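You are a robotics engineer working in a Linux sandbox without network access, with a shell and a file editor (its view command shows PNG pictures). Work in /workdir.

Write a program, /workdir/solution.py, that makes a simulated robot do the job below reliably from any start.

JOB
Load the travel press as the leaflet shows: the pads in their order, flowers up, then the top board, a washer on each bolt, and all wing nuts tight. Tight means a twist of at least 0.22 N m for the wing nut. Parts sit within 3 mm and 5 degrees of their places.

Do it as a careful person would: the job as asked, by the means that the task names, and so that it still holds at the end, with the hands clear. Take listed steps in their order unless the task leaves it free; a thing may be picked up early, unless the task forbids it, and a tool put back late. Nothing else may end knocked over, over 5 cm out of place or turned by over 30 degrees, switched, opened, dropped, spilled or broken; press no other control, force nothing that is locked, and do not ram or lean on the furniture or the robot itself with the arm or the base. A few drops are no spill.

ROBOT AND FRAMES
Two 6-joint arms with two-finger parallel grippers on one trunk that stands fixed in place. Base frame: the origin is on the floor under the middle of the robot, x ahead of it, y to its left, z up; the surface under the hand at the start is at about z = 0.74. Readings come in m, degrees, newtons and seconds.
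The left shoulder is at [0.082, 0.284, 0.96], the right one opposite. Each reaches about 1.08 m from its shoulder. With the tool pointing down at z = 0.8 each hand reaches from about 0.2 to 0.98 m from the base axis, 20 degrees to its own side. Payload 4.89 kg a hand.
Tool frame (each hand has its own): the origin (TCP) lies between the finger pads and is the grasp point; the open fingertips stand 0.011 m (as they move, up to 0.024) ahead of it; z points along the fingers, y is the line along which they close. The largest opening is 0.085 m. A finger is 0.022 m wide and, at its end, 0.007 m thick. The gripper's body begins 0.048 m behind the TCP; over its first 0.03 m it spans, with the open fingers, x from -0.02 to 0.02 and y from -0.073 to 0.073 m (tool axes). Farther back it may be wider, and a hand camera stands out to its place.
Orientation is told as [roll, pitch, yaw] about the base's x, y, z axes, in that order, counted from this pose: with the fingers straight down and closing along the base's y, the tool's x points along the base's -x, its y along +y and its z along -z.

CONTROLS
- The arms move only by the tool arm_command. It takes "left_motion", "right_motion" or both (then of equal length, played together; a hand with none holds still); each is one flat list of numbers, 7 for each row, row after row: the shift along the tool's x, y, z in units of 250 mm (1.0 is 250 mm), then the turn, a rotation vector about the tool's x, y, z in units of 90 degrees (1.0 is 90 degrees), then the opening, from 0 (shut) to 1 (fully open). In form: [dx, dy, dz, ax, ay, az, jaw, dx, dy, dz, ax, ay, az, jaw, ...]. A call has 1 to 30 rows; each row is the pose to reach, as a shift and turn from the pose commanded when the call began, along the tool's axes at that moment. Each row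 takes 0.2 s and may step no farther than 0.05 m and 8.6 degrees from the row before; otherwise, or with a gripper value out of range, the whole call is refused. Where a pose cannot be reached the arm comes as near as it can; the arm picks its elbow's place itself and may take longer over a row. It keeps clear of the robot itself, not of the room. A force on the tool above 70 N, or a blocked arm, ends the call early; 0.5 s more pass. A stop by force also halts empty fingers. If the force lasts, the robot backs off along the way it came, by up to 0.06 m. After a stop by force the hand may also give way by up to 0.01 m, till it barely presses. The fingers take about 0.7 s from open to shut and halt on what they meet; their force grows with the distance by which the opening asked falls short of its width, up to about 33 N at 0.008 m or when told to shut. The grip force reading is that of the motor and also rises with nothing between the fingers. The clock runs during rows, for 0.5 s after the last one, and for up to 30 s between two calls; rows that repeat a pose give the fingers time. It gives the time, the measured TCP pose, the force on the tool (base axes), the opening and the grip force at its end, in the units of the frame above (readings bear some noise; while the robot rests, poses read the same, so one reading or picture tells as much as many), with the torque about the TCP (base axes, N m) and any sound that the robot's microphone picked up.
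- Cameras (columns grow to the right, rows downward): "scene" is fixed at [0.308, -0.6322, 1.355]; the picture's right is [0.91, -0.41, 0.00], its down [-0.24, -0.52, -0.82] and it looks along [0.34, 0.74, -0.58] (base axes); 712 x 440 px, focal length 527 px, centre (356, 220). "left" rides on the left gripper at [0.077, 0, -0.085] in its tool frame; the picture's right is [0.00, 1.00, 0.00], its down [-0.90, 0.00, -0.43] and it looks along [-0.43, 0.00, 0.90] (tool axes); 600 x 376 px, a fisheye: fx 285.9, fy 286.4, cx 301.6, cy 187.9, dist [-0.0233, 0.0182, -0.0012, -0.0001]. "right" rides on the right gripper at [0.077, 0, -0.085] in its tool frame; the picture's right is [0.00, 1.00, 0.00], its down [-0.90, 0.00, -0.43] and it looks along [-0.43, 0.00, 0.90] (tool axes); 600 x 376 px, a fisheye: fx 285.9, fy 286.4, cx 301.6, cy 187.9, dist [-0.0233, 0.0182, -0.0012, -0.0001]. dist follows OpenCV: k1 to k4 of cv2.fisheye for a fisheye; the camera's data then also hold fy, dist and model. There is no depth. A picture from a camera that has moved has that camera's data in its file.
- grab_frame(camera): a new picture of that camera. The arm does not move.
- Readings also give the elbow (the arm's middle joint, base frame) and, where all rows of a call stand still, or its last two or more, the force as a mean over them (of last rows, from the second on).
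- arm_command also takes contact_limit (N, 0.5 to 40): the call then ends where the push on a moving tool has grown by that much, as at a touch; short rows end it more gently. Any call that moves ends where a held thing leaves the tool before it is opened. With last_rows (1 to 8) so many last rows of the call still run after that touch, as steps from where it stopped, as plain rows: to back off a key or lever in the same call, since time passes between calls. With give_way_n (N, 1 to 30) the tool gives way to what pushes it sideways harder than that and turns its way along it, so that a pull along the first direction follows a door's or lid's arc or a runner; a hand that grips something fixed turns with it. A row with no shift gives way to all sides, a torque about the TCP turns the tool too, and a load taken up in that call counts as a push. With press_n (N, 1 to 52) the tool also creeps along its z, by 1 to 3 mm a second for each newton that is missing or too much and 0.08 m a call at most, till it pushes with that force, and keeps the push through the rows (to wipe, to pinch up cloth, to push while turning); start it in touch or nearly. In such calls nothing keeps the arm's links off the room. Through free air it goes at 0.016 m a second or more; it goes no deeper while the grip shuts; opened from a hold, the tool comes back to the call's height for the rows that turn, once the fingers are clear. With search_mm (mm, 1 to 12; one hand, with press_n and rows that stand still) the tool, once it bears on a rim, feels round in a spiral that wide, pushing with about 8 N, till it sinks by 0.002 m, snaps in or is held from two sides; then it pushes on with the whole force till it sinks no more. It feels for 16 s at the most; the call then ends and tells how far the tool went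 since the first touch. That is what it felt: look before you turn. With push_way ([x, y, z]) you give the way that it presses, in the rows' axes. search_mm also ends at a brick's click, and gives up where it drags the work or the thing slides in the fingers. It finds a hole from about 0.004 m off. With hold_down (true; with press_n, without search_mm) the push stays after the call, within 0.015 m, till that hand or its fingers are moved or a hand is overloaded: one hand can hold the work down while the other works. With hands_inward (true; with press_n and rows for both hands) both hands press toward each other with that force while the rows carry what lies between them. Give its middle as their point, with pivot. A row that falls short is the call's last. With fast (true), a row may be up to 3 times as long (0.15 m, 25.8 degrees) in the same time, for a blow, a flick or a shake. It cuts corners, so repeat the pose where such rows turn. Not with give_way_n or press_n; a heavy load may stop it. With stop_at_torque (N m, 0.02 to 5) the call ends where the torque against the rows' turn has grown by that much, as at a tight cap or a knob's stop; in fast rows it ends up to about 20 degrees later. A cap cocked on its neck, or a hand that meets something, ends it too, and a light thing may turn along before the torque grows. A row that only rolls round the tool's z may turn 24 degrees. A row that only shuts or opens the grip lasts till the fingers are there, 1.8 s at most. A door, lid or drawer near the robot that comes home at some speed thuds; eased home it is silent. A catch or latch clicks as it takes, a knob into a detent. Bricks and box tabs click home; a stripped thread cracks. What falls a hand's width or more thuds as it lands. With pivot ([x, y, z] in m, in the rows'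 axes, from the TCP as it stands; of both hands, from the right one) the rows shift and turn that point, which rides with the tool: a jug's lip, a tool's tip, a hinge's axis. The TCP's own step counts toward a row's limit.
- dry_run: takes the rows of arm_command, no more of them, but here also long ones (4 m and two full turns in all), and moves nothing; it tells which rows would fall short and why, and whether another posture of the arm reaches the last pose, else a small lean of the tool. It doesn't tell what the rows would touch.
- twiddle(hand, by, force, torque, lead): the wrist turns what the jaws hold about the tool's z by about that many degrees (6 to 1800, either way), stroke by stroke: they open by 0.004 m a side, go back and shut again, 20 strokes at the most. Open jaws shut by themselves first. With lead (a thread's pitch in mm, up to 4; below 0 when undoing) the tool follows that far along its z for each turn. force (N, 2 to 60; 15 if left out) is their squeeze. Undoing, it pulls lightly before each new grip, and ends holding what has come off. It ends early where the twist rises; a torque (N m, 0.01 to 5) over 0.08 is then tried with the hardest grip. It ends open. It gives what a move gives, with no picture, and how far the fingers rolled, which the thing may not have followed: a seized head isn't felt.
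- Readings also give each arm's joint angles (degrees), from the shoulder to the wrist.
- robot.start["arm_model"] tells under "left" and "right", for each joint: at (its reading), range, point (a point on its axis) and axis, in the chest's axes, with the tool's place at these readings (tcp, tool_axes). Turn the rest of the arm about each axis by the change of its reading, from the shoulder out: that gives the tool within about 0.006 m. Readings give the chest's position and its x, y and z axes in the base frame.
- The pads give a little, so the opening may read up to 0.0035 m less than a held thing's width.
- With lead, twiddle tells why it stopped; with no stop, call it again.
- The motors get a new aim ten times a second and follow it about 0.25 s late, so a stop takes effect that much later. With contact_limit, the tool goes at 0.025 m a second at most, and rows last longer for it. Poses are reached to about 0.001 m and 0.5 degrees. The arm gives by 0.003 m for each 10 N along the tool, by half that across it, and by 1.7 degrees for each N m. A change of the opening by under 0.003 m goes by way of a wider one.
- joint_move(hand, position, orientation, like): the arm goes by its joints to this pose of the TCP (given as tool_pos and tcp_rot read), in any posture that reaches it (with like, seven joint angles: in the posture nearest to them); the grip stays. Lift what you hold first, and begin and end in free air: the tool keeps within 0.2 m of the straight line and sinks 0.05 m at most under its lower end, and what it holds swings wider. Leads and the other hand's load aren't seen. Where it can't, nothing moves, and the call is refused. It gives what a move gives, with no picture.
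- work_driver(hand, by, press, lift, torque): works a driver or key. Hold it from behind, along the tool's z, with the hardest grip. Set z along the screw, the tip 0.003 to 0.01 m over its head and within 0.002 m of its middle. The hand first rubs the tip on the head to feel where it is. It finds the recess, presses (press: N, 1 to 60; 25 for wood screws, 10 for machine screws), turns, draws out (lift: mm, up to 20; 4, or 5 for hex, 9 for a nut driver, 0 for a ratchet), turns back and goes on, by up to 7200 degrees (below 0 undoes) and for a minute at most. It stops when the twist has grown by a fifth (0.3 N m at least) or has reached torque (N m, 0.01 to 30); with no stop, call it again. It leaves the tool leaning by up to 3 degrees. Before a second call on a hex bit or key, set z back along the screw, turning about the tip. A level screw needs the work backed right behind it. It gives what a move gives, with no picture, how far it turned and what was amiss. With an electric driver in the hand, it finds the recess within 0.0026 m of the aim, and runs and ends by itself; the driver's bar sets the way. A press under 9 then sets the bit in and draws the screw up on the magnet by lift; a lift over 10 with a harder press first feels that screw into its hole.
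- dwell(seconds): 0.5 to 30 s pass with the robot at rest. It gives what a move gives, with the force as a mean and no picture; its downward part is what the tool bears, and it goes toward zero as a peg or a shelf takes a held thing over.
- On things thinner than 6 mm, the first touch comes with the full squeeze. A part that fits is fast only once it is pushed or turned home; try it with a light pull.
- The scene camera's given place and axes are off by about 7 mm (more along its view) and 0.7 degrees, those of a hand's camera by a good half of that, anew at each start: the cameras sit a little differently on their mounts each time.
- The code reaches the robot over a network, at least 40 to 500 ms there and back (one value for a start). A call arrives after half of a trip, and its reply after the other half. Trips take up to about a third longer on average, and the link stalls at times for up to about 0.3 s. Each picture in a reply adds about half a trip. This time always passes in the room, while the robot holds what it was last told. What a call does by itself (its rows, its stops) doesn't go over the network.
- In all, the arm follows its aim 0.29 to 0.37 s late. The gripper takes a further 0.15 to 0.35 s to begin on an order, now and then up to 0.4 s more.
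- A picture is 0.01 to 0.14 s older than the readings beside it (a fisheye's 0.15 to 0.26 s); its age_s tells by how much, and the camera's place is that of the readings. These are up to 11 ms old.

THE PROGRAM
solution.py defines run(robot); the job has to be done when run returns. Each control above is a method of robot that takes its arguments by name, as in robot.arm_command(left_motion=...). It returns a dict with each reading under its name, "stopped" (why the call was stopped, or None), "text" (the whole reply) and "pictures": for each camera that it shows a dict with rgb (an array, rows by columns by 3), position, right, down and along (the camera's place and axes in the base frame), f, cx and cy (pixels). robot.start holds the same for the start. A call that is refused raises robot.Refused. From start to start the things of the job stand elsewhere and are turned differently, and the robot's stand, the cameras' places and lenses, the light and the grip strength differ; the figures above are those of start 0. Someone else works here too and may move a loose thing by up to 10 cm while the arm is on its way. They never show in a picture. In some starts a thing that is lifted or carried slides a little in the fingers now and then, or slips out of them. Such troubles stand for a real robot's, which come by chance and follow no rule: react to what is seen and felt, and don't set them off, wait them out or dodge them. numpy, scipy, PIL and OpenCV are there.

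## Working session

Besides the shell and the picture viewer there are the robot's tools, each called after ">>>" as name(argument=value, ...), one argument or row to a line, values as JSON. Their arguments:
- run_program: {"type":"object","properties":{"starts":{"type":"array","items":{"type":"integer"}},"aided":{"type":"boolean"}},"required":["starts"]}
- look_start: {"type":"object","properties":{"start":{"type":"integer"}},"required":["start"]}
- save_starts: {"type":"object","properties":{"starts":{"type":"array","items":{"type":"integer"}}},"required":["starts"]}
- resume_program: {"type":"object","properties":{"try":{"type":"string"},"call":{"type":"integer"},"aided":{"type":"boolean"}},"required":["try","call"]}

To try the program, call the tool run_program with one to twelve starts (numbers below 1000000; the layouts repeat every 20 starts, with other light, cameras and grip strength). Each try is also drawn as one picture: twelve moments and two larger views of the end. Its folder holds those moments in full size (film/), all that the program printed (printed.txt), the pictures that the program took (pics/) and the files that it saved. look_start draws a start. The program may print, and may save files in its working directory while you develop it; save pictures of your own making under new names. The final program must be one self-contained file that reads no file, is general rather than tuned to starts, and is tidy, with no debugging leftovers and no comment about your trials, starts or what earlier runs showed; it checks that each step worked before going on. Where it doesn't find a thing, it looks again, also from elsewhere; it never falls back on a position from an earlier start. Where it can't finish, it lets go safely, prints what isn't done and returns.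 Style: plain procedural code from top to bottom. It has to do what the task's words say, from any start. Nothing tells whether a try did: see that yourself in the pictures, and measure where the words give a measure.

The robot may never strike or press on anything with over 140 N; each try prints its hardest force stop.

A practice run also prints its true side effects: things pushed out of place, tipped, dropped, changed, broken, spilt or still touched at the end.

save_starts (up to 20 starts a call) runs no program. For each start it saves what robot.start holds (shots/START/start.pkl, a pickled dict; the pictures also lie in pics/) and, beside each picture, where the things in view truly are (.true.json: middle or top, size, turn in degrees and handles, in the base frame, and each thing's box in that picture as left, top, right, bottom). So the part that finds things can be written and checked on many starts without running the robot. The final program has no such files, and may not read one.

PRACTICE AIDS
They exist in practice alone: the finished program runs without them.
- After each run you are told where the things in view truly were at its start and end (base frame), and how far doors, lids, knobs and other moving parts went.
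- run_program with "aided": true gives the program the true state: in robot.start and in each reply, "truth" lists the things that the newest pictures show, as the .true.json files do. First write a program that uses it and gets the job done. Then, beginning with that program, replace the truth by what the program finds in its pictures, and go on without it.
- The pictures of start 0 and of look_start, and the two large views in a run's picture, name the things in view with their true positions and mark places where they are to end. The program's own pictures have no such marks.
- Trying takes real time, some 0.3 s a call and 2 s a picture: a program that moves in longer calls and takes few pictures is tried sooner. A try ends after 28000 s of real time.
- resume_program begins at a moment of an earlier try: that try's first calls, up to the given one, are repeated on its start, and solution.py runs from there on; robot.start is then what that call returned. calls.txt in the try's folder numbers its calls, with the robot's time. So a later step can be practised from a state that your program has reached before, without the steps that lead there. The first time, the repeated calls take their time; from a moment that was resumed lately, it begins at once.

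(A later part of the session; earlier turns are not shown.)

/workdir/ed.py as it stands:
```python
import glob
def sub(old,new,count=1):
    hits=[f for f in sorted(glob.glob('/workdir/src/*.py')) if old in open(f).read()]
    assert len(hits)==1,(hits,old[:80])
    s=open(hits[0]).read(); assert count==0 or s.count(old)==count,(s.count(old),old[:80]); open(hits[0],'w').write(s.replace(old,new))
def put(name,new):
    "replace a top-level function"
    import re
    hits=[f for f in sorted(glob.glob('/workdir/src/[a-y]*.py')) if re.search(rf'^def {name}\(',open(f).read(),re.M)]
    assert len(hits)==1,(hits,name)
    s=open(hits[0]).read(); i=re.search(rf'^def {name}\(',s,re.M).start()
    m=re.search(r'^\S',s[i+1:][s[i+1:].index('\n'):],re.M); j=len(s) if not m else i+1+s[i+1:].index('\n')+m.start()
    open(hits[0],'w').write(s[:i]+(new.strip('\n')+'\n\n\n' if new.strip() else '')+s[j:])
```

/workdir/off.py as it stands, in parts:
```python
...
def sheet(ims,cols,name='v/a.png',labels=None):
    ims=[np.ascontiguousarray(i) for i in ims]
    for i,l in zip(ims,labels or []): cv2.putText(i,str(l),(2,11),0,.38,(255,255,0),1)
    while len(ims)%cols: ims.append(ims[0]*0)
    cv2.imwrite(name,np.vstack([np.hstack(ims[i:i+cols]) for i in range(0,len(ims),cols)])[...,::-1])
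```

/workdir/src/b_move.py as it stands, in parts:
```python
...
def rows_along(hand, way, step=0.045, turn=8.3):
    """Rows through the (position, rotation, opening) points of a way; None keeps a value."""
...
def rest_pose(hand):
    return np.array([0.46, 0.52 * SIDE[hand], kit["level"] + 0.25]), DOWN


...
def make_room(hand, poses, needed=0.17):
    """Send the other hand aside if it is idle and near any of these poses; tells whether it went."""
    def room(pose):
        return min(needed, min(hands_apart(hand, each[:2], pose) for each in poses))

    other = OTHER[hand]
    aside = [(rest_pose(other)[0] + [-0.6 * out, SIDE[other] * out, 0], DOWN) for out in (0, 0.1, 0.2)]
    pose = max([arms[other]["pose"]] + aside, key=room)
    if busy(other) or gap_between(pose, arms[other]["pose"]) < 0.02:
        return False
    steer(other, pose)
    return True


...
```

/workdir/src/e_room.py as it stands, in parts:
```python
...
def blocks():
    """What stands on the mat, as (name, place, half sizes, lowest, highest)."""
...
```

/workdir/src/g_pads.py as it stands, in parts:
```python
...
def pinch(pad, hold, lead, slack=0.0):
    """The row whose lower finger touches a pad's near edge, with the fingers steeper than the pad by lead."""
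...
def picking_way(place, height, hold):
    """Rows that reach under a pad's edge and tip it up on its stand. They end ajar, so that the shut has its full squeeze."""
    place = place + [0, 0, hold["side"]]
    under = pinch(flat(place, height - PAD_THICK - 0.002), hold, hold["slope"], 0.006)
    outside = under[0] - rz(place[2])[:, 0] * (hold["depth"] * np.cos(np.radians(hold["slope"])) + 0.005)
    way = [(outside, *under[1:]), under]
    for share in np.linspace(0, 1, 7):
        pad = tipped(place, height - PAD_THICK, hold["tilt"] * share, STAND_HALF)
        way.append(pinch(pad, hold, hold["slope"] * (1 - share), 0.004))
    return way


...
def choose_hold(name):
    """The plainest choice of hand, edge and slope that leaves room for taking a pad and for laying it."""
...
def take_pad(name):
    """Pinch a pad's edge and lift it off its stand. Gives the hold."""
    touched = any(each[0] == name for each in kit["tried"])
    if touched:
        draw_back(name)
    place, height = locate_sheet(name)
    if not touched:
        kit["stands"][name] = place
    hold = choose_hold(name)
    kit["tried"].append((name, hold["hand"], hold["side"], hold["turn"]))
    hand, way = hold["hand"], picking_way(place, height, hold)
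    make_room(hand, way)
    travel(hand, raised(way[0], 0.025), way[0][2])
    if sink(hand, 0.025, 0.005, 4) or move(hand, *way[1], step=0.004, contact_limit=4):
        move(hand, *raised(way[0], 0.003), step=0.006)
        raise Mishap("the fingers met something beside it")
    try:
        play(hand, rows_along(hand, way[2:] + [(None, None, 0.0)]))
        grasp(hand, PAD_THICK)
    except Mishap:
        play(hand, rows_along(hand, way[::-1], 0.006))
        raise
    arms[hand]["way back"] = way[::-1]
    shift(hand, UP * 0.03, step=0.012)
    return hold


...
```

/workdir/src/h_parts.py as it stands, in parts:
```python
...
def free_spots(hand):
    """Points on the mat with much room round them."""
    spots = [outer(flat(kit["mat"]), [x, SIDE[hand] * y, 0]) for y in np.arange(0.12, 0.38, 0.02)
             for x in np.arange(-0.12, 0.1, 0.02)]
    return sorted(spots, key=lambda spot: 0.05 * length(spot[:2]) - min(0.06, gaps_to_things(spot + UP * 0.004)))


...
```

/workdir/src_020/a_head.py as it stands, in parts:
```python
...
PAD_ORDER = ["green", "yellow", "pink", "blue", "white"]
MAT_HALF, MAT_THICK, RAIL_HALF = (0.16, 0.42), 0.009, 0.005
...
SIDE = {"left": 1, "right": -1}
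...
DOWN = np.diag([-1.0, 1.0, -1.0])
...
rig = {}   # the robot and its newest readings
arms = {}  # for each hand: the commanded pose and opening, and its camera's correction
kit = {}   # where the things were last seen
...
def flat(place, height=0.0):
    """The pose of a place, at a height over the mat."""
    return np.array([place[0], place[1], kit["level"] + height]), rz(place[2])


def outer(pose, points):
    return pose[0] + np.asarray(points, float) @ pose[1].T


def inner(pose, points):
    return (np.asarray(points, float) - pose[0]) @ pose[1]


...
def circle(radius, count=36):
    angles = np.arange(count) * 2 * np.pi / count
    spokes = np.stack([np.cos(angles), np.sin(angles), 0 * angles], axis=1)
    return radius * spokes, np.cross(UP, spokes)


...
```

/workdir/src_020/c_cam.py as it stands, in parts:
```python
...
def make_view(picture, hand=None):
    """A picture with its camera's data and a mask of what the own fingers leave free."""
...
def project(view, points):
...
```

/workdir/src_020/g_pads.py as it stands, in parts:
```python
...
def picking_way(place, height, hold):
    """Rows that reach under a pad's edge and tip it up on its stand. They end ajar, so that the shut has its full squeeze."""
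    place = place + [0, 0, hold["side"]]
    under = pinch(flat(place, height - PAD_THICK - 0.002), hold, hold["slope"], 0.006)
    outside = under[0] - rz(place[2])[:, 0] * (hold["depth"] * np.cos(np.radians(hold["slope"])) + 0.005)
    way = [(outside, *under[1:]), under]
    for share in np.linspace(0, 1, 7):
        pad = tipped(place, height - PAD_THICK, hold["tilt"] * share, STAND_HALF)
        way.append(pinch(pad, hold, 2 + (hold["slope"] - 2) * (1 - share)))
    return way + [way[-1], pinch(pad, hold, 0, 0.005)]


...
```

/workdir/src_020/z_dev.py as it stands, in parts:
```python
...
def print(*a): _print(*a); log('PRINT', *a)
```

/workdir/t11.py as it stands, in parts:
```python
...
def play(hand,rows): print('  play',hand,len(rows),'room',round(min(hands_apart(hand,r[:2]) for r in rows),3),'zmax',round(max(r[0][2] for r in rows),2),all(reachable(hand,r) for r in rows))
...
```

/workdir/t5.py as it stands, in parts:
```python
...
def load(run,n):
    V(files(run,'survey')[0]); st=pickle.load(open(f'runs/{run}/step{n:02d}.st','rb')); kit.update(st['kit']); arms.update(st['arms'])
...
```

```bash
cd /workdir && grep -n "passed its limit" -B6 -A2 runs/021_start13/log.txt | cut -c1-230 | head -40
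```

```text
117-144 DRY lay_pad/take_pad/choose_hold/allowed right hand would fall short: row 10, 11 (row 10: the arm would meet the robot's body; short by 0.011 m and 14.0 degrees; another posture of the arm reaches the last pose)
118-145 DRY lay_pad/take_pad/choose_hold/allowed right hand would fall short: row 9, 10, 11 (row 9: the arm would meet the robot's body; short by 0.005 m and 3.0 degrees; another posture of the arm reaches the last pose)
119-146 DRY lay_pad/take_pad/choose_hold/allowed right hand would fall short: row 8, 9, 10 (row 8: the arm would meet the robot's body; short by 0.004 m and 3.0 degrees; another posture of the arm reaches the last pose)
120-147 DRY lay_pad/take_pad/choose_hold/allowed right hand would fall short: row 9, 10, 11 (row 9: the arm would meet the robot's body; short by 0.004 m and 3.0 degrees; another posture of the arm reaches the last pose)
121-   = choose_hold {'hand': 'right', 'side': 0, 'roll': 1, 'turn': 0, 'slope': 45, 'tilt': 33, 'offset': 0, 'depth': 0.016, 'swing': 0}  0.4s
122-149 310.5 lay_pad/take_pad/make_room/steer l [459.5,521.0,998.2] [-0.3,-0.1,0.3] [0.5,0.4,0.3] T 0.0 o 85.2 0.1  
123:150 313.4 lay_pad/take_pad/travel/make_room/steer l [378.1,652.3,997.7] [0.7,-0.3,-2.1] [0.7,-5.8,0.7] T -0.09 o 74.7 0.0 >> stops so far: 1, the hardest at 77 N ; stopped in row 8 (left hand): the force on the tool passed its
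124:PRINT lay_pad yellow - stopped in row 8 (left hand): the force on the tool passed its limit at 77 N (the readings are from after the stop); the commanded pose is now the measured one
125-151 316.4 withdraw/travel/steer l [460.6,518.8,999.6] [-0.5,-0.2,0.5] [0.6,-0.7,-0.3] T 0.0 o 84.8 0.0 >> stops so far: 1, the hardest at 77 N 
126-153 320.0 lay_pad/take_pad/draw_back/find_slid_pad/look_down/look_near/look/travel/steer l [452.9,245.6,901.4] [-0.5,14.6,-19.5] [-0.2,0.1,0.6] T 0.02 o 84.8 0.0 >> stops so far: 1, the hardest at 77 N 
--
134-162 DRY lay_pad/take_pad/choose_hold/allowed right hand would fall short: row 10, 11 (row 10: the arm would meet the robot's body; short by 0.01 m and 13.0 degrees; another posture of the arm reaches the last pose)
135-163 DRY lay_pad/take_pad/choose_hold/allowed right hand would fall short: row 9, 10, 11 (row 9: the arm would meet the robot's body; short by 0.004 m and 3.0 degrees; another posture of the arm reaches the last pose)
136-164 DRY lay_pad/take_pad/choose_hold/allowed right hand would fall short: row 8, 9, 10 (row 8: the arm would meet the robot's body; short by 0.003 m and 2.0 degrees; another posture of the arm reaches the last pose)
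137-165 DRY lay_pad/take_pad/choose_hold/allowed right hand would fall short: row 9, 10, 11 (row 9: the arm would meet the robot's body; short by 0.004 m and 3.0 degrees; another posture of the arm reaches the last pose)
138-   = choose_hold {'hand': 'right', 'side': 0, 'roll': 1, 'turn': 0, 'slope': 45, 'tilt': 33, 'offset': 0, 'depth': 0.016, 'swing': 0}  0.3s
139-167 336.8 lay_pad/take_pad/make_room/steer l [460.7,519.5,999.2] [-0.5,-0.3,0.4] [-0.7,-0.9,-0.7] T -0.02 o 84.8 0.0 >> stops so far: 1, the hardest at 77 N 
140:168 339.1 lay_pad/take_pad/travel/make_room/steer l [383.6,645.9,997.7] [-0.7,-0.8,0.2] [-0.5,-2.9,1.7] T 0.08 o 84.8 0.0 >> stops so far: 2, the hardest at 77 N ; stopped in row 7 (left hand): the force on the tool passed its
141:PRINT lay_pad yellow - stopped in row 7 (left hand): the force on the tool passed its limit at 70 N (the readings are from after the stop); the commanded pose is now the measured one
142-169 341.7 withdraw/travel/steer l [460.3,520.1,999.2] [-0.3,0.0,0.4] [-0.1,-0.7,0.6] T 0.01 o 84.8 0.0 >> stops so far: 2, the hardest at 77 N 
143-171 345.3 lay_pad/take_pad/draw_back/find_slid_pad/look_down/look_near/look/travel/steer l [448.6,247.8,898.1] [-0.2,15.1,-19.9] [0.3,0.0,-0.1] T -0.02 o 84.8 0.1 >> stops so far: 2, the hardest at 77 N 
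--
151-180 DRY lay_pad/take_pad/choose_hold/allowed right hand would fall short: row 10, 11 (row 10: the arm would meet the robot's body; short by 0.01 m and 13.0 degrees; another posture of the arm reaches the last pose)
152-181 DRY lay_pad/take_pad/choose_hold/allowed right hand would fall short: row 9, 10, 11 (row 9: the arm would meet the robot's body; short by 0.004 m and 3.0 degrees; another posture of the arm reaches the last pose)
153-182 DRY lay_pad/take_pad/choose_hold/allowed right hand would fall short: row 8, 9, 10 (row 8: the arm would meet the robot's body; short by 0.003 m and 2.0 degrees; another posture of the arm reaches the last pose)
154-183 DRY lay_pad/take_pad/choose_hold/allowed right hand would fall short: row 9, 10, 11 (row 9: the arm would meet the robot's body; short by 0.003 m and 2.0 degrees; another posture of the arm reaches the last pose)
155-   = choose_hold {'hand': 'right', 'side': 0, 'roll': 1, 'turn': 0, 'slope': 45, 'tilt': 33, 'offset': 0, 'depth': 0.016, 'swing': 0}  0.3s
156-185 361.9 lay_pad/take_pad/make_room/steer l [460.7,521.5,999.2] [-0.4,0.2,0.1] [-0.2,0.3,0.3] T 0.01 o 84.8 0.0 >> stops so far: 2, the hardest at 77 N 
157:186 364.2 lay_pad/take_pad/travel/make_room/steer l [384.0,646.2,1000.2] [-0.6,-0.2,0.1] [0.8,-1.4,-1.1] T 0.03 o 84.8 0.2 >> stops so far: 3, the hardest at 77 N ; stopped in row 7 (left hand): the force on the tool passed it
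158:PRINT lay_pad yellow - stopped in row 7 (left hand): the force on the tool passed its limit at 70 N (the readings are from after the stop); the commanded pose is now the measured one
159-187 366.9 withdraw/travel/steer l [460.8,520.6,998.2] [-0.2,-0.2,0.2] [0.4,-0.2,-0.3] T -0.01 o 84.8 0.1 >> stops so far: 3, the hardest at 77 N 
160-189 370.5 lay_pad/take_pad/draw_back/find_slid_pad/look_down/look_near/look/travel/steer l [447.8,247.2,897.7] [-0.3,15.1,-19.9] [-0.2,0.0,0.1] T 0.01 o 84.8 0.0 >> stops so far: 3, the hardest at 77 N 
```

View /workdir/runs/021_start13/film.png

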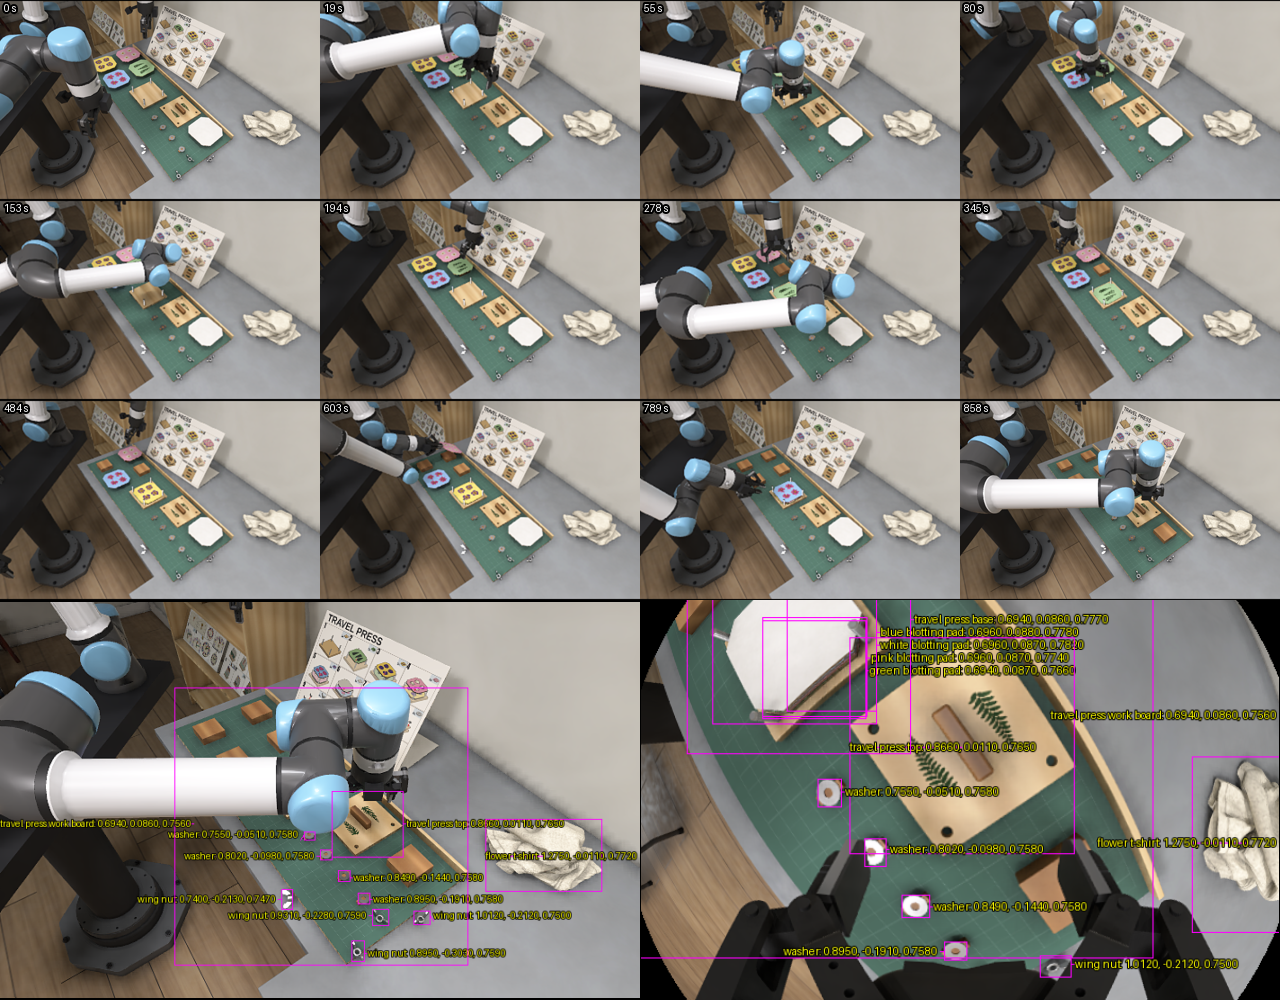

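```bash
cd /workdir && python -c "
from PIL import Image
import glob
ims=[Image.open(glob.glob(f'shots/{i}/pics/*scene.png')[0]).resize((400,247)) for i in range(20)]
W=Image.new('RGB',(1600,247*5))
for i,m in enumerate(ims): W.paste(m,(400*(i%4),247*(i//4)))
W.save('v/all20.png')
"; python - <<'E'
import pickle
for i in range(20):
    d=pickle.load(open(f'/workdir/shots/{i}/start.pkl','rb')); print(i,d['left_tool_pos'],d['right_tool_pos'],d['chest position'])
E
```

```text
0 [0.5645, 0.3673, 1.0534] [0.5476, -0.12, 1.0732] [0.0001, -0.0, 0.96]
1 [0.6129, 0.3838, 1.0597] [0.5525, -0.095, 0.9951] [0.0001, 0.0, 0.9601]
2 [0.5645, 0.2324, 1.069] [0.5986, -0.2597, 1.0265] [0.0, -0.0, 0.9599]
3 [0.5387, 0.1554, 1.0902] [0.6704, -0.3574, 1.0338] [0.0002, 0.0001, 0.9601]
4 [0.6446, 0.4285, 1.0457] [0.5432, -0.1385, 1.0106] [0.0001, -0.0, 0.9602]
5 [0.602, 0.2147, 1.0135] [0.5291, -0.3209, 0.9913] [0.0003, -0.0001, 0.9599]
6 [0.7075, 0.2878, 1.0124] [0.5385, -0.2791, 1.0309] [0.0003, 0.0001, 0.9598]
7 [0.5499, 0.1086, 1.0455] [0.6273, -0.3518, 1.091] [-0.0001, 0.0, 0.96]
8 [0.6282, 0.2138, 1.046] [0.5849, -0.2645, 1.004] [0.0001, 0.0, 0.9599]
9 [0.6295, 0.3848, 0.9907] [0.6914, -0.2803, 0.9926] [0.0001, 0.0001, 0.96]
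10 [0.5795, 0.2632, 1.0691] [0.6923, -0.3326, 1.0642] [-0.0, 0.0, 0.96]
11 [0.535, 0.1675, 1.016] [0.6375, -0.2001, 1.0025] [0.0, 0.0001, 0.9599]
12 [0.5551, 0.2588, 1.0155] [0.6776, -0.2214, 1.0488] [-0.0, 0.0, 0.96]
13 [0.6596, 0.2846, 0.9896] [0.6336, -0.2795, 1.0031] [0.0, -0.0001, 0.96]
14 [0.5402, 0.3276, 1.0736] [0.5362, -0.1635, 1.0769] [0.0001, 0.0001, 0.96]
15 [0.6647, 0.4338, 1.0959] [0.546, -0.127, 1.0009] [-0.0001, 0.0, 0.9602]
16 [0.5829, 0.5276, 1.01] [0.5596, -0.0334, 1.0314] [0.0001, 0.0001, 0.96]
17 [0.6313, 0.4152, 1.0156] [0.5967, -0.1626, 1.0838] [0.0001, 0.0, 0.96]
18 [0.5651, 0.2046, 1.0976] [0.5679, -0.3884, 1.0655] [0.0001, -0.0001, 0.9601]
19 [0.5135, 0.3657, 1.0773] [0.5387, -0.1553, 1.0088] [0.0, -0.0, 0.9601]
```

View /workdir/v/all20.png

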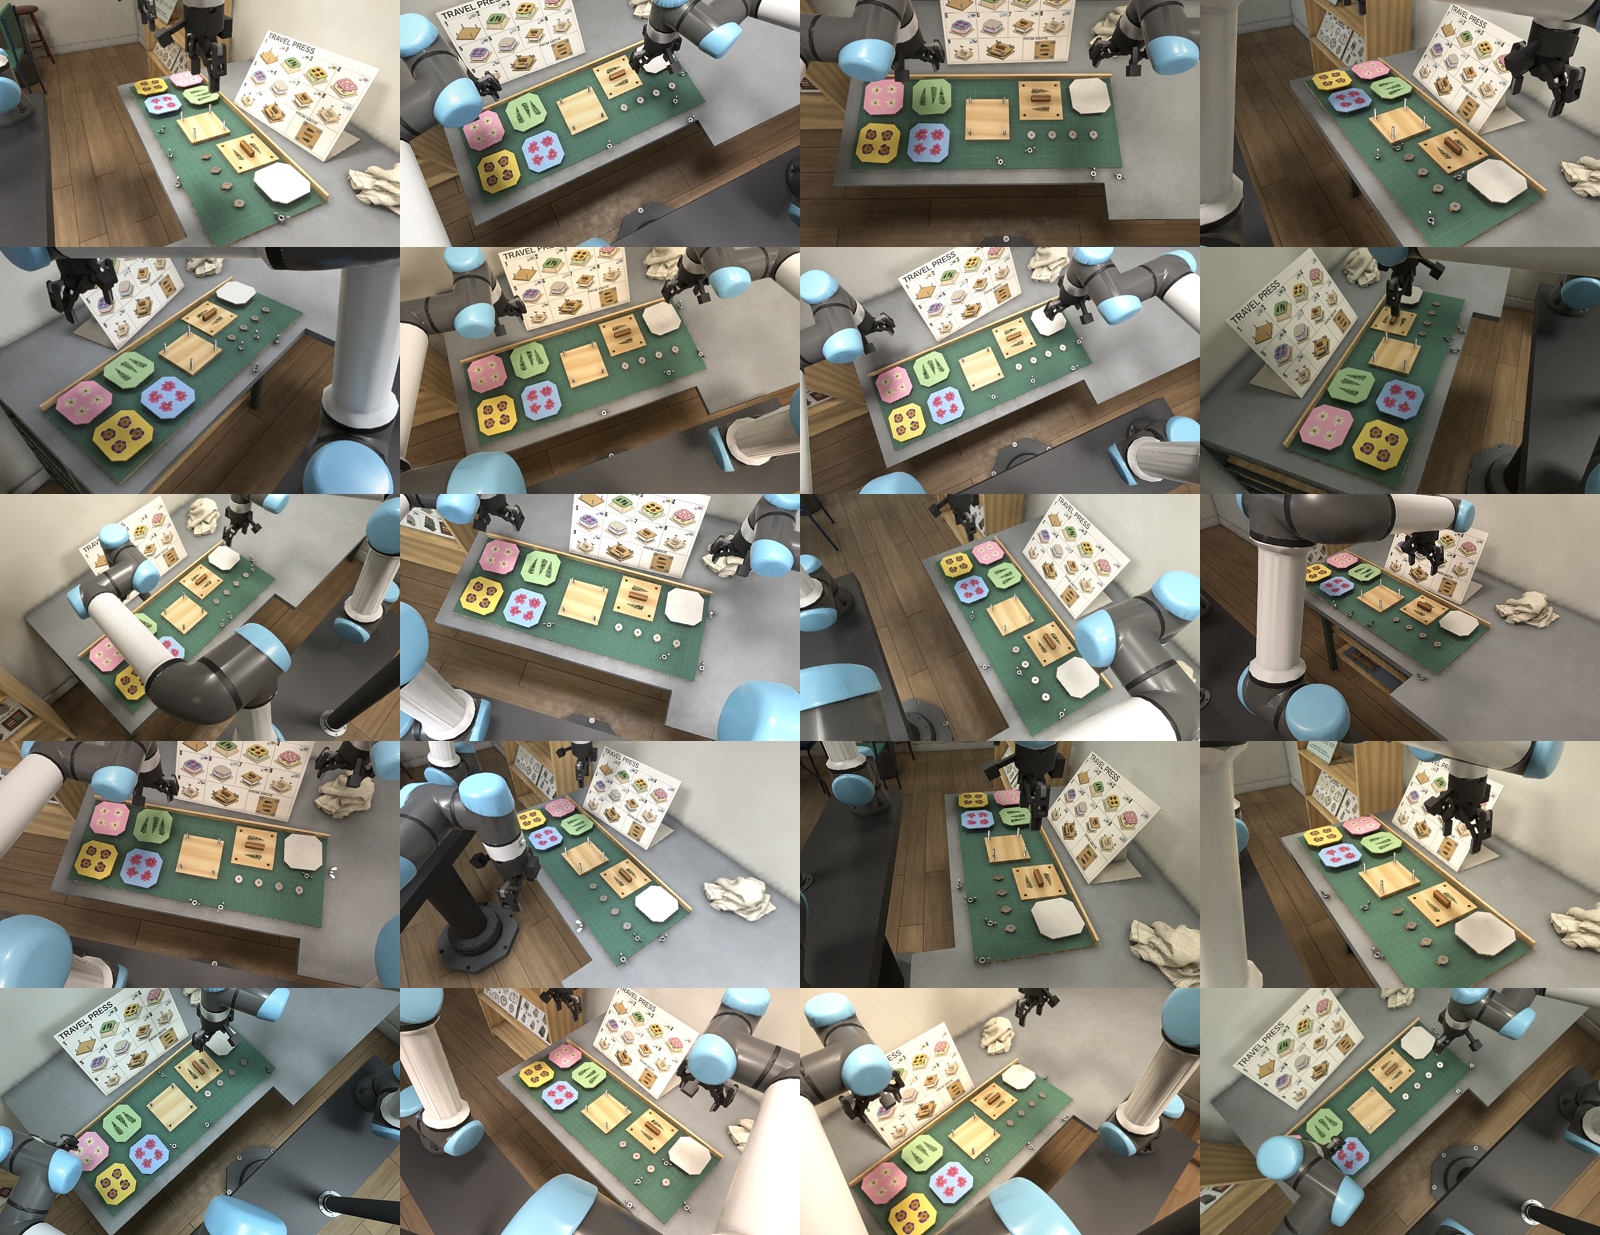

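```bash
cd /workdir && cat off.py; cat t5.py; cat t11.py; cat t12.py; cat holds.py
```

```text
# offline harness
import glob,pickle,time,sys
src=''.join(open(f).read() for f in sorted(glob.glob('/workdir/src/[a-y]_*.py')))
exec(compile(src,'sol','exec'))
np.set_printoptions(precision=2,suppress=True,linewidth=200)
kit['level']=.749
for h in SIDE: arms[h]=dict(lens=np.zeros(6),doubt=np.zeros(3),jaw=OPEN)
def files(run,tag): return sorted(glob.glob(f'/workdir/runs/{run}/s*_{tag}.pkl'))
def V(f):
    d=pickle.load(open(f,'rb')); rig.update(d['r'])
    if 'kit' in d: kit.update(d['kit']); arms.update(d['arms'])
    else:
        for h in SIDE: arms[h]['pose']=measured(h)
    v=make_view(d['pic'],d['cam'] if d['cam']!='scene' else None); v['truth']=d['truth']; v['file']=f; v['tool']=measured(d['cam']) if d['cam']!='scene' else None; return v
def TP(v,name): return [np.array([*t['centre'][:2],t['yaw']+90]) for t in v['truth'] if name in t['name']]
def mm(e,per=90): return np.array([e[0]*1000,e[1]*1000,wrap(e[2],per)])
def draw(v,outlines,centre=None,half=100,out=400,image=None):
    P=[project(v,o[0]) for o in outlines]
    c=P[0].mean(0) if centre is None else project(v,centre); s=out/2/half
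    im=cv2.warpAffine(np.clip(v['image'] if image is None else image,0,255).astype(np.uint8),np.array([[s,0,out/2-s*c[0]],[0,s,out/2-s*c[1]]]),(out,out),flags=cv2.INTER_CUBIC)
    if im.ndim==2: im=cv2.cvtColor(im,cv2.COLOR_GRAY2RGB)
    for p,col in zip(P,[(255,0,0),(0,255,255),(255,255,0),(255,0,255)]*9):
        for q in p: cv2.circle(im,tuple(np.round((q-c)*s+out/2).astype(int).tolist()),1,col,-1)
    return im
def sheet(ims,cols,name='v/a.png',labels=None):
    ims=[np.ascontiguousarray(i) for i in ims]
    for i,l in zip(ims,labels or []): cv2.putText(i,str(l),(2,11),0,.38,(255,255,0),1)
    while len(ims)%cols: ims.append(ims[0]*0)
    cv2.imwrite(name,np.vstack([np.hstack(ims[i:i+cols]) for i in range(0,len(ims),cols)])[...,::-1])
exec(open('off.py').read())
def load(run,n):
    V(files(run,'survey')[0]); st=pickle.load(open(f'runs/{run}/step{n:02d}.st','rb')); kit.update(st['kit']); arms.update(st['arms'])
def why(hand,row,but):
    if not reachable(hand,row): return -1,'reach'
    if clearance(hand,row[:2],row[2],but)==-1: return -1,'floor'
    names=set(b[0] for b in blocks())
    return min((round(1000*clearance(hand,row[:2],row[2],tuple(names-{n}))),n[:9]) for n in names if n not in but)
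if __name__=='__main__':
  for run in ('015_start17','015_start4'):
    load(run,2); print(run,kit['mat'],kit['press'])
    for name,hand,side,roll in (('green','right',90,1),('yellow','left',-90,-1),('pink','left',-90,-1),('blue','left',-90,-1),('white','right',90,1)):
        for slope,tilt,off in ((45,21,0),(45,27,0),(52,27,0),(58,27,0),(52,27,-.01),(52,33,0)):
            hold=dict(hand=hand,side=side,roll=roll,turn=0,slope=slope,tilt=tilt,offset=off,depth=.016,swing=0)
            p,l=picking_way(*kit['sheets'][name],hold),laying_way(hold); but=(name,name+' stand')
            if name in('green','blue') or slope==45: print(name,slope,tilt,off,*[why(hand,r,but) for r in (p[0],p[5],p[-1])],'|',*[why(hand,r,but+('press',)) for r in (l[0],l[2],l[-1])])
        del kit['sheets'][name]; kit['stack']+=.004
  for run,n,hand in (('015_start9',18,'left'),('015_start18',16,'right')):
    load(run,n); side=SIDE[hand]
    working = [upright(bolt_top((x, -side)) + UP * 0.02, yaw) for x in (1, -1) for yaw in (-90, 0, 90)]
    spot = outer(flat(kit["press"], kit["stack"]), [0, 0.055 * side, 0])
    for lean, swing, roll in itertools.product((50,40, 28), (0, 30, -30), (90, -90)):
            rot = rz(kit["press"][2] - 90 * side + swing) @ ry(-lean) @ rz(roll * side) @ DOWN
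            pose = spot + UP * 0.005 - rot[:, 2] * tip(0), rot
            print(lean,swing,roll,why(hand,(*pose,0),('press',)),round(min(hands_apart(hand,pose,o) for o in working),3),end=' ; ')
    print()
exec(open('t5.py').read().split("if __name__")[0])
s=open('t9.py').read().split('\n'); exec('\n'.join(s[1:9]))
load('018_start33',3)
for h in SIDE: arms[h].update(bracing=False,load=None)
def play(hand,rows): print('  play',hand,len(rows),'room',round(min(hands_apart(hand,r[:2]) for r in rows),3),'zmax',round(max(r[0][2] for r in rows),2),all(reachable(hand,r) for r in rows))
for n,w,c,l in poses('018_start33'):
    if n in('283','284','292','360'):
        for h in SIDE: arms[h]['pose']=c[h]
        print(n)
        for h in SIDE:
            t=time.time()
            try: steer(h,rest_pose(h))
            except Mishap as m: print('  ',h,m)
            print('   t',round(time.time()-t,1))
allowed=lambda *a:True
for run in ('018_start33','015_start17','015_start4','015_start1','015_start5','018_start32'):
    load(run,2); out=[]
    for name in PAD_ORDER:
        t=time.time()
        try: h=choose_hold(name); out.append(f"{h['hand'][0]} s{h['side']} r{h['roll']} t{h['turn']} {h['slope']}/{h['tilt']} {h['offset']*1000:.0f} ({time.time()-t:.0f}s)")
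        except Mishap: out.append('none')
        del kit['sheets'][name]; kit['stack']+=.004
    print(run,kit['mat'],' | '.join(out))
exec(open('mock.py').read())
setup('018_start20',2); VERB[0]=1
kit['tried'].append(('green','right',90,0)); seq=[kit['stands']['green']+[.003,.05,8],kit['stands']['green']]
find_slid_pad=lambda n:seq.pop(0)
print(attempt(lay_pad,'green'))
setup('018_start20',16); WIDTH[0]=0
for h in ('right','left'): let_go(OTHER[h]); brace_press(h)
withdraw('left'); withdraw('right')
setup('018_start20',2); WIDTH[0]=.004
exec(open('x_drop.py').read()); DEV.update(mode='pads',step=2,rng=np.random.default_rng(0),dropped=set()); take_pad('green')
VERB[0]=0; setup('018_start20',12); DEV.update(mode='metal',step=12); WIDTH[0]=.039; VERB[0]=1
pick_up('right',upright([.5,-.2,.78],0),.05,.039)
import sys,glob,re,ast
for f in sorted(glob.glob(f'runs/{sys.argv[1]}_start*/log.txt')):
    out=[];cur=None
    for l in open(f):
        if '= choose_hold' in l:
            h=ast.literal_eval(l[l.index('{'):l.index('}')+1]); cur=[f"{h['hand'][0]}{h['side']}/{h['turn']} s{h['slope']} t{h['tilt']} o{h['offset']*1000:.0f}"]; out.append(cur)
        elif 'take_pad/grasp ' in l: cur.append('F'+re.search(r' o [\d.-]+ ([\d.]+)',l).group(1))
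        elif '= measure_hold' in l and cur and not any(x.startswith('d') for x in cur):
            v=ast.literal_eval(l[l.index('['):l.index(']')+1]); cur.append(f'd{v[1]*1000:.0f},{v[2]:.0f}')
        elif l.startswith('pad off'):
            v=[float(x) for x in l[l.index('[')+1:l.index(']')].split()]; cur.append(f'off{v[0]*1000:.1f},{v[1]*1000:.1f},{v[2]:.1f}')
    print(f.split('/')[1]); 
    for o in out: print('   ',' '.join(o))
```

```bash
cd /workdir && cat > t14.py <<'E'
exec(open('off.py').read())
import json
ims=[]
for i in (3,9,13,17,15,12):
    d=pickle.load(open(f'shots/{i}/start.pkl','rb')); rig.update(d)
    v=make_view(d['pictures']['scene'])
    T=json.load(open(glob.glob(f'shots/{i}/pics/*scene.true.json')[0]))
    T=T if isinstance(T,list) else T['things']
    b=[t for t in T if 'work board' in t['name']][0]
    mat=np.array([*b['centre'][:2],b['yaw']+90]); print(i,mat)
    def box(x0,y0):
        P=[]
        for z in np.arange(-.75,.5,.01): P+= [[x0,y0,z]]
        for x in np.arange(x0,.5,.01): P+=[[x,y0,0],[x,y0,-.749]]
        for y in np.arange(y0,1.5,.01): P+=[[x0,y,0],[x0,y,-.749]]
        return outer(flat(mat),P)
    im=np.clip(v['image'],0,255).astype(np.uint8).copy()
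    for q in project(v,box(float(sys.argv[1]),float(sys.argv[2]))): cv2.circle(im,tuple(np.round(np.clip(q,-9999,9999)).astype(int).tolist()),1,(255,0,0),-1)
    ims.append(im[:,:500])
sheet(ims,3)
E
python t14.py 0.2 0.66
```

```text
3 [0.6  0.02 0.  ]
9 [0.55 0.12 0.  ]
13 [ 0.69  0.09 45.  ]
17 [0.55 0.12 0.  ]Traceback (most recent call last):
  File "/workdir/t14.py", line 9, in <module>
    b=[t for t in T if 'work board' in t['name']][0]
      ~~~~~~~~~~~~~~~~~~~~~~~~~~~~~~~~~~~~~~~~~~~^^^
IndexError: list index out of range
```

View /workdir/v/a.png

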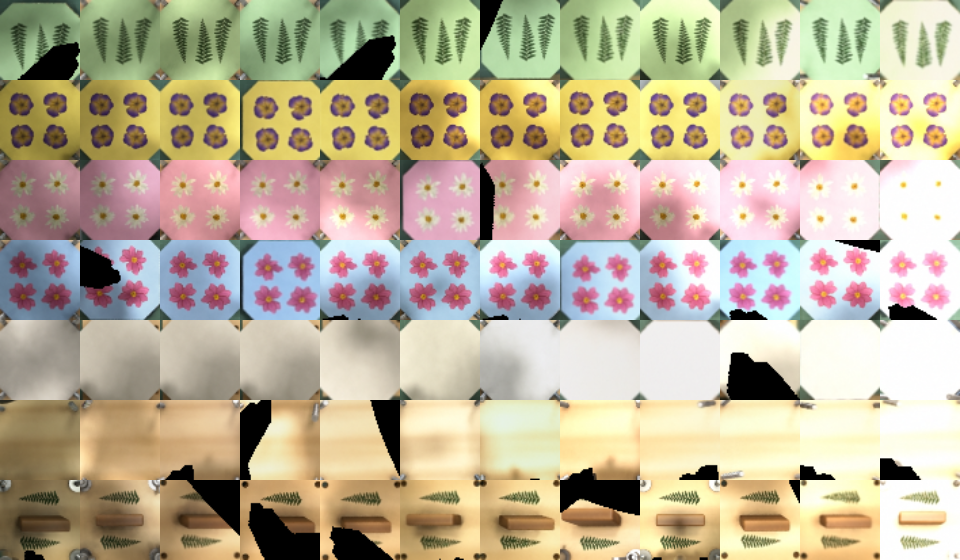

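```bash
cd /workdir && sed -i 's/(3,9,13,17,15,12)/(3,9,13,17,0,12)/' t14.py && python - <<'E'
s=open('/workdir/t14.py').read()
s=s.replace("T=json.load(open(glob.glob(f'shots/{i}/pics/*scene.true.json')[0]))","T=sum([json.load(open(f)) for f in glob.glob(f'shots/{i}/pics/*.true.json')],[])")
open('/workdir/t14.py','w').write(s)
E
python t14.py 0.2 0.66
```

```text
Traceback (most recent call last):
  File "/workdir/t14.py", line 7, in <module>
    T=sum([json.load(open(f)) for f in glob.glob(f'shots/{i}/pics/*.true.json')],[])
TypeError: can only concatenate list (not "dict") to list
```

View /workdir/v/a.png

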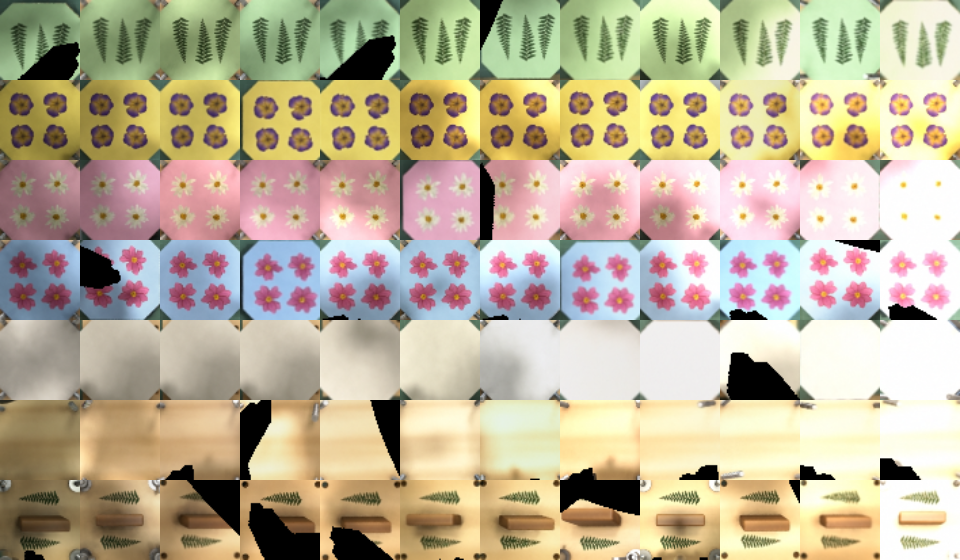

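```bash
cd /workdir && sed -i "s/json.load(open(f)) for/json.load(open(f))['things'] for/" t14.py && python t14.py 0.2 0.66
```

```text
3 [0.6  0.02 0.  ]
9 [0.55 0.12 0.  ]
13 [ 0.69  0.09 45.  ]
17 [0.55 0.12 0.  ]
0 [0.65 0.12 0.  ]
12 [0.5  0.12 0.  ]
```

View /workdir/v/a.png

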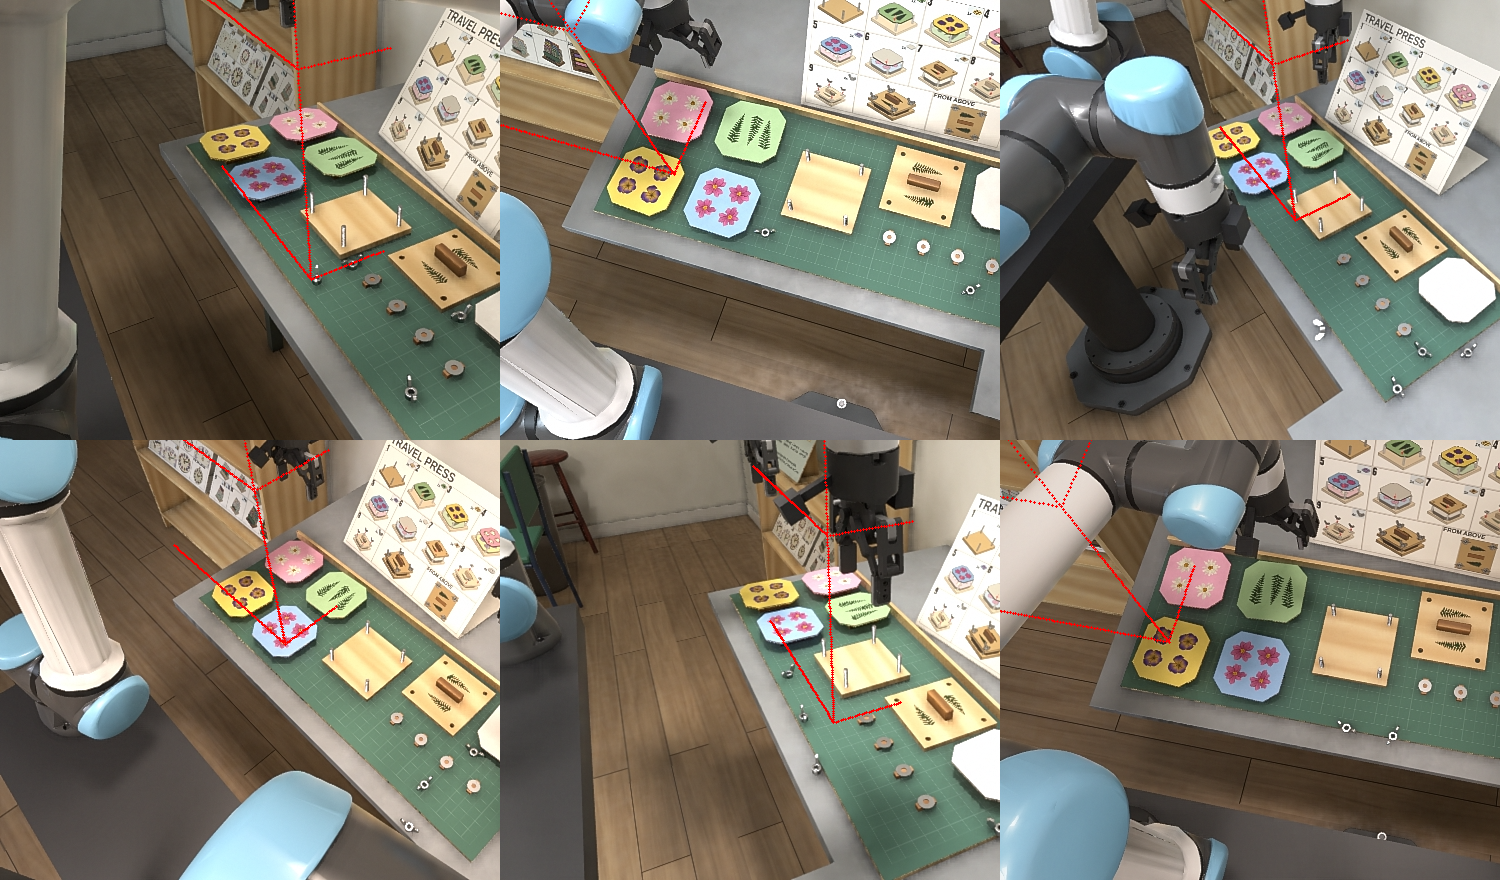

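```bash
cd /workdir && cp -r src src_023 && cat > e40.py <<'E'
from ed import *
sub('''tip it up on its stand. They end ajar, so that the shut has its full squeeze."""''','''tip it up on its stand, wedged between the closing fingers."""''')
sub('''way.append(pinch(pad, hold, hold["slope"] * (1 - share), 0.004))''','''way.append(pinch(pad, hold, 2 + (hold["slope"] - 2) * (1 - share)))''')
sub('''        play(hand, rows_along(hand, way[2:] + [(None, None, 0.0)]))
''','''        if hold["tilt"] < 30:  # shutting anew from ajar gives the full squeeze, but a steep pad would slide meanwhile
            play(hand, rows_along(hand, way[2:]))
            play(hand, rows_along(hand, [(None, None, 0.0085), (None, None, 0.0)]))
        else:
            play(hand, rows_along(hand, way[2:6] + [(*row[:2], 0.0) for row in way[6:]]))
''')
put('gaps_to_things','''
def gaps_to_room(points):
    """How far points are from the leaflet that leans back behind the mat, and from the furniture beyond its far corners."""
    x, y, z = np.moveaxis(inner(flat(kit["mat"]), points), -1, 0)
    return np.minimum(MAT_HALF[0] + 0.065 + 0.45 * z - x, np.maximum(MAT_HALF[0] + 0.02 - x, MAT_HALF[1] + 0.2 - np.abs(y)))


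def gaps_to_things(points, but=()):
    """How far points are from the things on the mat and round it."""
    gaps = gaps_to_room(points)
    for name, place, half, low, high in blocks():
        if name not in but:
            middle = flat(place, (low + high) / 2)
            gaps = np.minimum(gaps, (np.abs(inner(middle, points)) - [*half, (high - low) / 2]).max(axis=-1))
    return gaps
''')
sub('''    aside = [(rest_pose(other)[0] + [-0.6 * out, SIDE[other] * out, 0], DOWN) for out in (0, 0.1, 0.2)]
    pose = max([arms[other]["pose"]] + aside, key=room)
''','''    aside = rest_pose(other)[0] + np.array([(0, 0, 0), (6, 10, 0), (16, 6, 0), (12, 20, 0), (26, 16, 0)]) * [-0.01, 0.01 * SIDE[other], 0]
    pose = max([arms[other]["pose"]] + [(spot, DOWN) for spot in aside if gaps_to_room(spot) > 0.08], key=room)
''')
E
python e40.py && python mk.py && python t11.py && python t12.py | tail -5
```

```text
1788 lines
unused: ['__doc__', 'linear_sum_assignment']
283
   left the right arm is in the way
   t 0.5
  play right 21 room 0.118 zmax 1.0 True
   t 0.3
284
   left the right arm is in the way
   t 0.5
  play right 21 room 0.106 zmax 1.0 True
   t 0.3
292
   left the right arm is in the way
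   t 0.5
  play right 24 room 0.111 zmax 1.0 True
   t 0.5
360
  play left 16 room 0.07 zmax 1.0 True
   t 0.0
  play right 18 room 0.088 zmax 1.0 True
   t 0.5
018_start33 [ 0.69  0.09 45.06] r s90 r1 t0 45/39 0 (2s) | r s0 r1 t0 45/21 0 (0s) | r s0 r1 t0 58/21 -10 (0s) | r s0 r1 t0 45/21 0 (0s) | r s0 r1 t0 45/21 0 (0s)
015_start17 [ 0.55  0.12 -0.03] l s-90 r-1 t0 45/21 10 (0s) | l s-90 r-1 t0 45/21 10 (0s) | none | r s90 r1 t0 45/27 10 (0s) | r s90 r1 t0 45/21 0 (0s)
015_start4 [0.6  0.17 0.  ] r s90 r1 t0 45/27 -18 (1s) | l s-90 r-1 t0 45/21 10 (0s) | l s-90 r-1 t0 45/27 0 (1s) | r s90 r1 t0 45/27 10 (0s) | l s-90 r-1 t0 45/21 0 (0s)
015_start1 [ 0.6   0.12 -0.04] r s90 r1 t0 45/27 -18 (1s) | l s-90 r-1 t0 45/21 10 (0s) | l s-90 r-1 t0 45/27 0 (2s) | r s90 r1 t0 45/27 10 (0s) | l s-90 r-1 t0 45/21 0 (0s)
015_start5 [ 0.5   0.02 -0.02] r s90 r1 t0 45/21 -18 (0s) | l s-90 r-1 t0 45/21 10 (0s) | l s-90 r-1 t0 45/21 0 (0s) | r s90 r1 t0 45/27 10 (0s) | r s90 r1 t0 45/21 0 (0s)
018_start32 [0.5  0.12 0.03] r s90 r1 t0 45/27 -18 (1s) | l s-90 r-1 t0 45/21 10 (0s) | l s-90 r-1 t0 45/21 0 (0s) | r s90 r1 t0 45/21 10 (0s) | r s90 r1 t0 45/21 0 (0s)
    move grasp right 1 [ 500. -200.  780.] [0. 0. 0.] 0 {} 0.529
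    move shift right 4 [ 500. -200.  810.] [0. 0. 0.] 0 {} 0.528
    move shift right 3 [ 499. -209.  809.] [-0. 22. -0.] 0 {} 0.54
    move shift right 1 [ 499. -209.  809.] [-0. 22. -0.] 47 {} 0.54
    move shift right 1 [ 499. -209.  809.] [-0. 22. -0.] 0 {} 0.54
```

```bash
cd /workdir && python holds.py 021 | sed -n '/start17/,+6p;/start13/,+12p'; cat > t15.py <<'E'
exec(open('t5.py').read().split("if __name__")[0])
allowed=lambda *a:True
for run in sorted(glob.glob('runs/021_*'))+['runs/015_start17']:
    run=run[5:]; load(run,2); out=[]
    for h in SIDE: arms[h].update(bracing=False,load=None)
    if '015' in run: print(kit['nuts'],kit['washers'])
    for name in PAD_ORDER:
        t=time.time()
        try: h=choose_hold(name); out.append(f"{h['hand'][0]}{h['side']}/{h['turn']} {h['slope']}/{h['tilt']} {h['offset']*1000:.0f}")
        except Mishap: out.append('none')
        del kit['sheets'][name]; kit['stack']+=.004
    print(run,kit['mat'],' | '.join(out))
E
python t15.py
```

```text
021_start13
    r90/0 s45 t39 o0 F28.4
    r90/0 s45 t39 o-10 F31.7 d6,-1 off-0.8,0.1,0.2
    r0/0 s45 t33 o0
    r0/0 s45 t33 o0
    r0/0 s45 t33 o0
    l0/0 s45 t21 o0 F31.5 d9,0 off1.3,1.2,-0.2
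    r0/0 s58 t27 o0 F29.0
    r0/0 s58 t27 o0 F26.6
    r0/0 s58 t27 o0 F32.5
    r90/0 s58 t27 o0 F31.7 d7,-1 off-0.2,0.3,-1.2
    r0/0 s45 t21 o0 F32.1 d10,-0 off1.3,1.5,-0.3
    r0/0 s45 t21 o0 F32.2 d9,0 off1.2,1.1,0.4
021_start17
    r90/0 s45 t27 o-18 F37.9 d8,-1 off0.0,1.8,0.8
    l-90/0 s45 t21 o10 F38.1 d9,0 off-0.0,-1.8,-0.4
    l-90/0 s45 t21 o0 F37.8 d10,-1 off-0.1,-1.9,-0.6
    r90/0 s45 t27 o10 F37.7 d8,1 off-0.0,1.9,-0.2
    r90/0 s45 t21 o0 F38.2 d10,-1 off-0.0,1.8,-0.5
021_start19
021_start0 [ 0.65  0.12 -0.01] r90/0 45/27 -18 | l-90/0 45/21 10 | l-90/0 45/21 0 | r90/0 52/21 10 | r90/0 45/21 0
021_start1 [0.6  0.12 0.  ] r90/0 45/27 -18 | l-90/0 45/21 10 | l-90/0 45/21 0 | r90/0 45/27 10 | r90/0 45/21 0
021_start12 [0.5  0.12 0.02] r90/0 45/27 -18 | l-90/0 45/21 10 | l-90/0 45/21 0 | r90/0 45/21 10 | r90/0 45/21 0
021_start13 [ 0.69  0.09 45.04] r90/0 45/39 0 | r0/0 45/21 0 | r0/0 58/21 -10 | r0/0 45/21 0 | r0/0 45/21 0
021_start16 [0.55 0.17 0.01] r90/0 45/27 -18 | l-90/0 45/21 10 | l-90/0 45/21 0 | l-90/0 58/21 0 | r90/0 45/21 0
021_start17 [ 0.55  0.12 -0.03] r90/0 45/27 -18 | l-90/0 45/21 10 | l-90/0 45/21 0 | r90/0 45/27 10 | r90/0 45/21 0
021_start19 [0.6  0.17 0.01] r90/0 45/27 -18 | l-90/0 45/21 10 | l-90/0 45/21 0 | r90/0 45/21 10 | r90/0 45/21 -18
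021_start3 [ 0.6   0.02 -0.01] r90/0 45/21 -18 | l-90/0 45/21 10 | l-90/0 45/21 0 | r90/0 45/21 10 | r90/0 45/21 0
021_start4 [0.6  0.17 0.01] r90/0 45/27 -18 | l-90/0 45/21 10 | l-90/0 45/21 0 | r90/0 45/27 10 | r90/0 45/21 0
021_start5 [0.5  0.02 0.  ] r90/0 45/21 -18 | l-90/0 45/21 10 | l-90/0 45/21 0 | r90/0 45/27 10 | r90/0 45/21 0
021_start6 [ 0.55  0.02 -0.01] r90/0 45/21 -18 | l-90/0 45/21 10 | l-90/0 45/21 0 | r90/0 45/21 10 | r90/0 45/21 0
021_start9 [ 0.55  0.12 -0.01] r90/0 45/27 -18 | l-90/0 45/21 10 | l-90/0 45/21 0 | l-90/0 58/21 0 | r0/0 45/21 0
[array([ 0.56, -0.17,  0.75]), array([ 0.43, -0.15,  0.75]), array([ 0.36, -0.18,  0.75]), array([ 0.48, -0.31,  0.75])] [array([ 0.5 , -0.02,  0.76])]
015_start17 [ 0.55  0.12 -0.03] l-90/0 45/21 10 | l-90/0 45/21 10 | none | r90/0 45/27 10 | r90/0 45/21 0
```

```bash
cd /workdir && python mkdrop.py 3:pads 0:metal 6:metal 12:metal && python mk.py extra=x_drop.py
```

```text
{(0.539, 0.155, 1.09, 0.67, -0.357, 1.034): ('pads', 3), (0.565, 0.367, 1.053, 0.548, -0.12, 1.073): ('metal', 0), (0.708, 0.288, 1.012, 0.538, -0.279, 1.031): ('metal', 6), (0.555, 0.259, 1.016, 0.678, -0.221, 1.049): ('metal', 12)}
1814 lines
unused: ['__doc__', 'linear_sum_assignment']
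```

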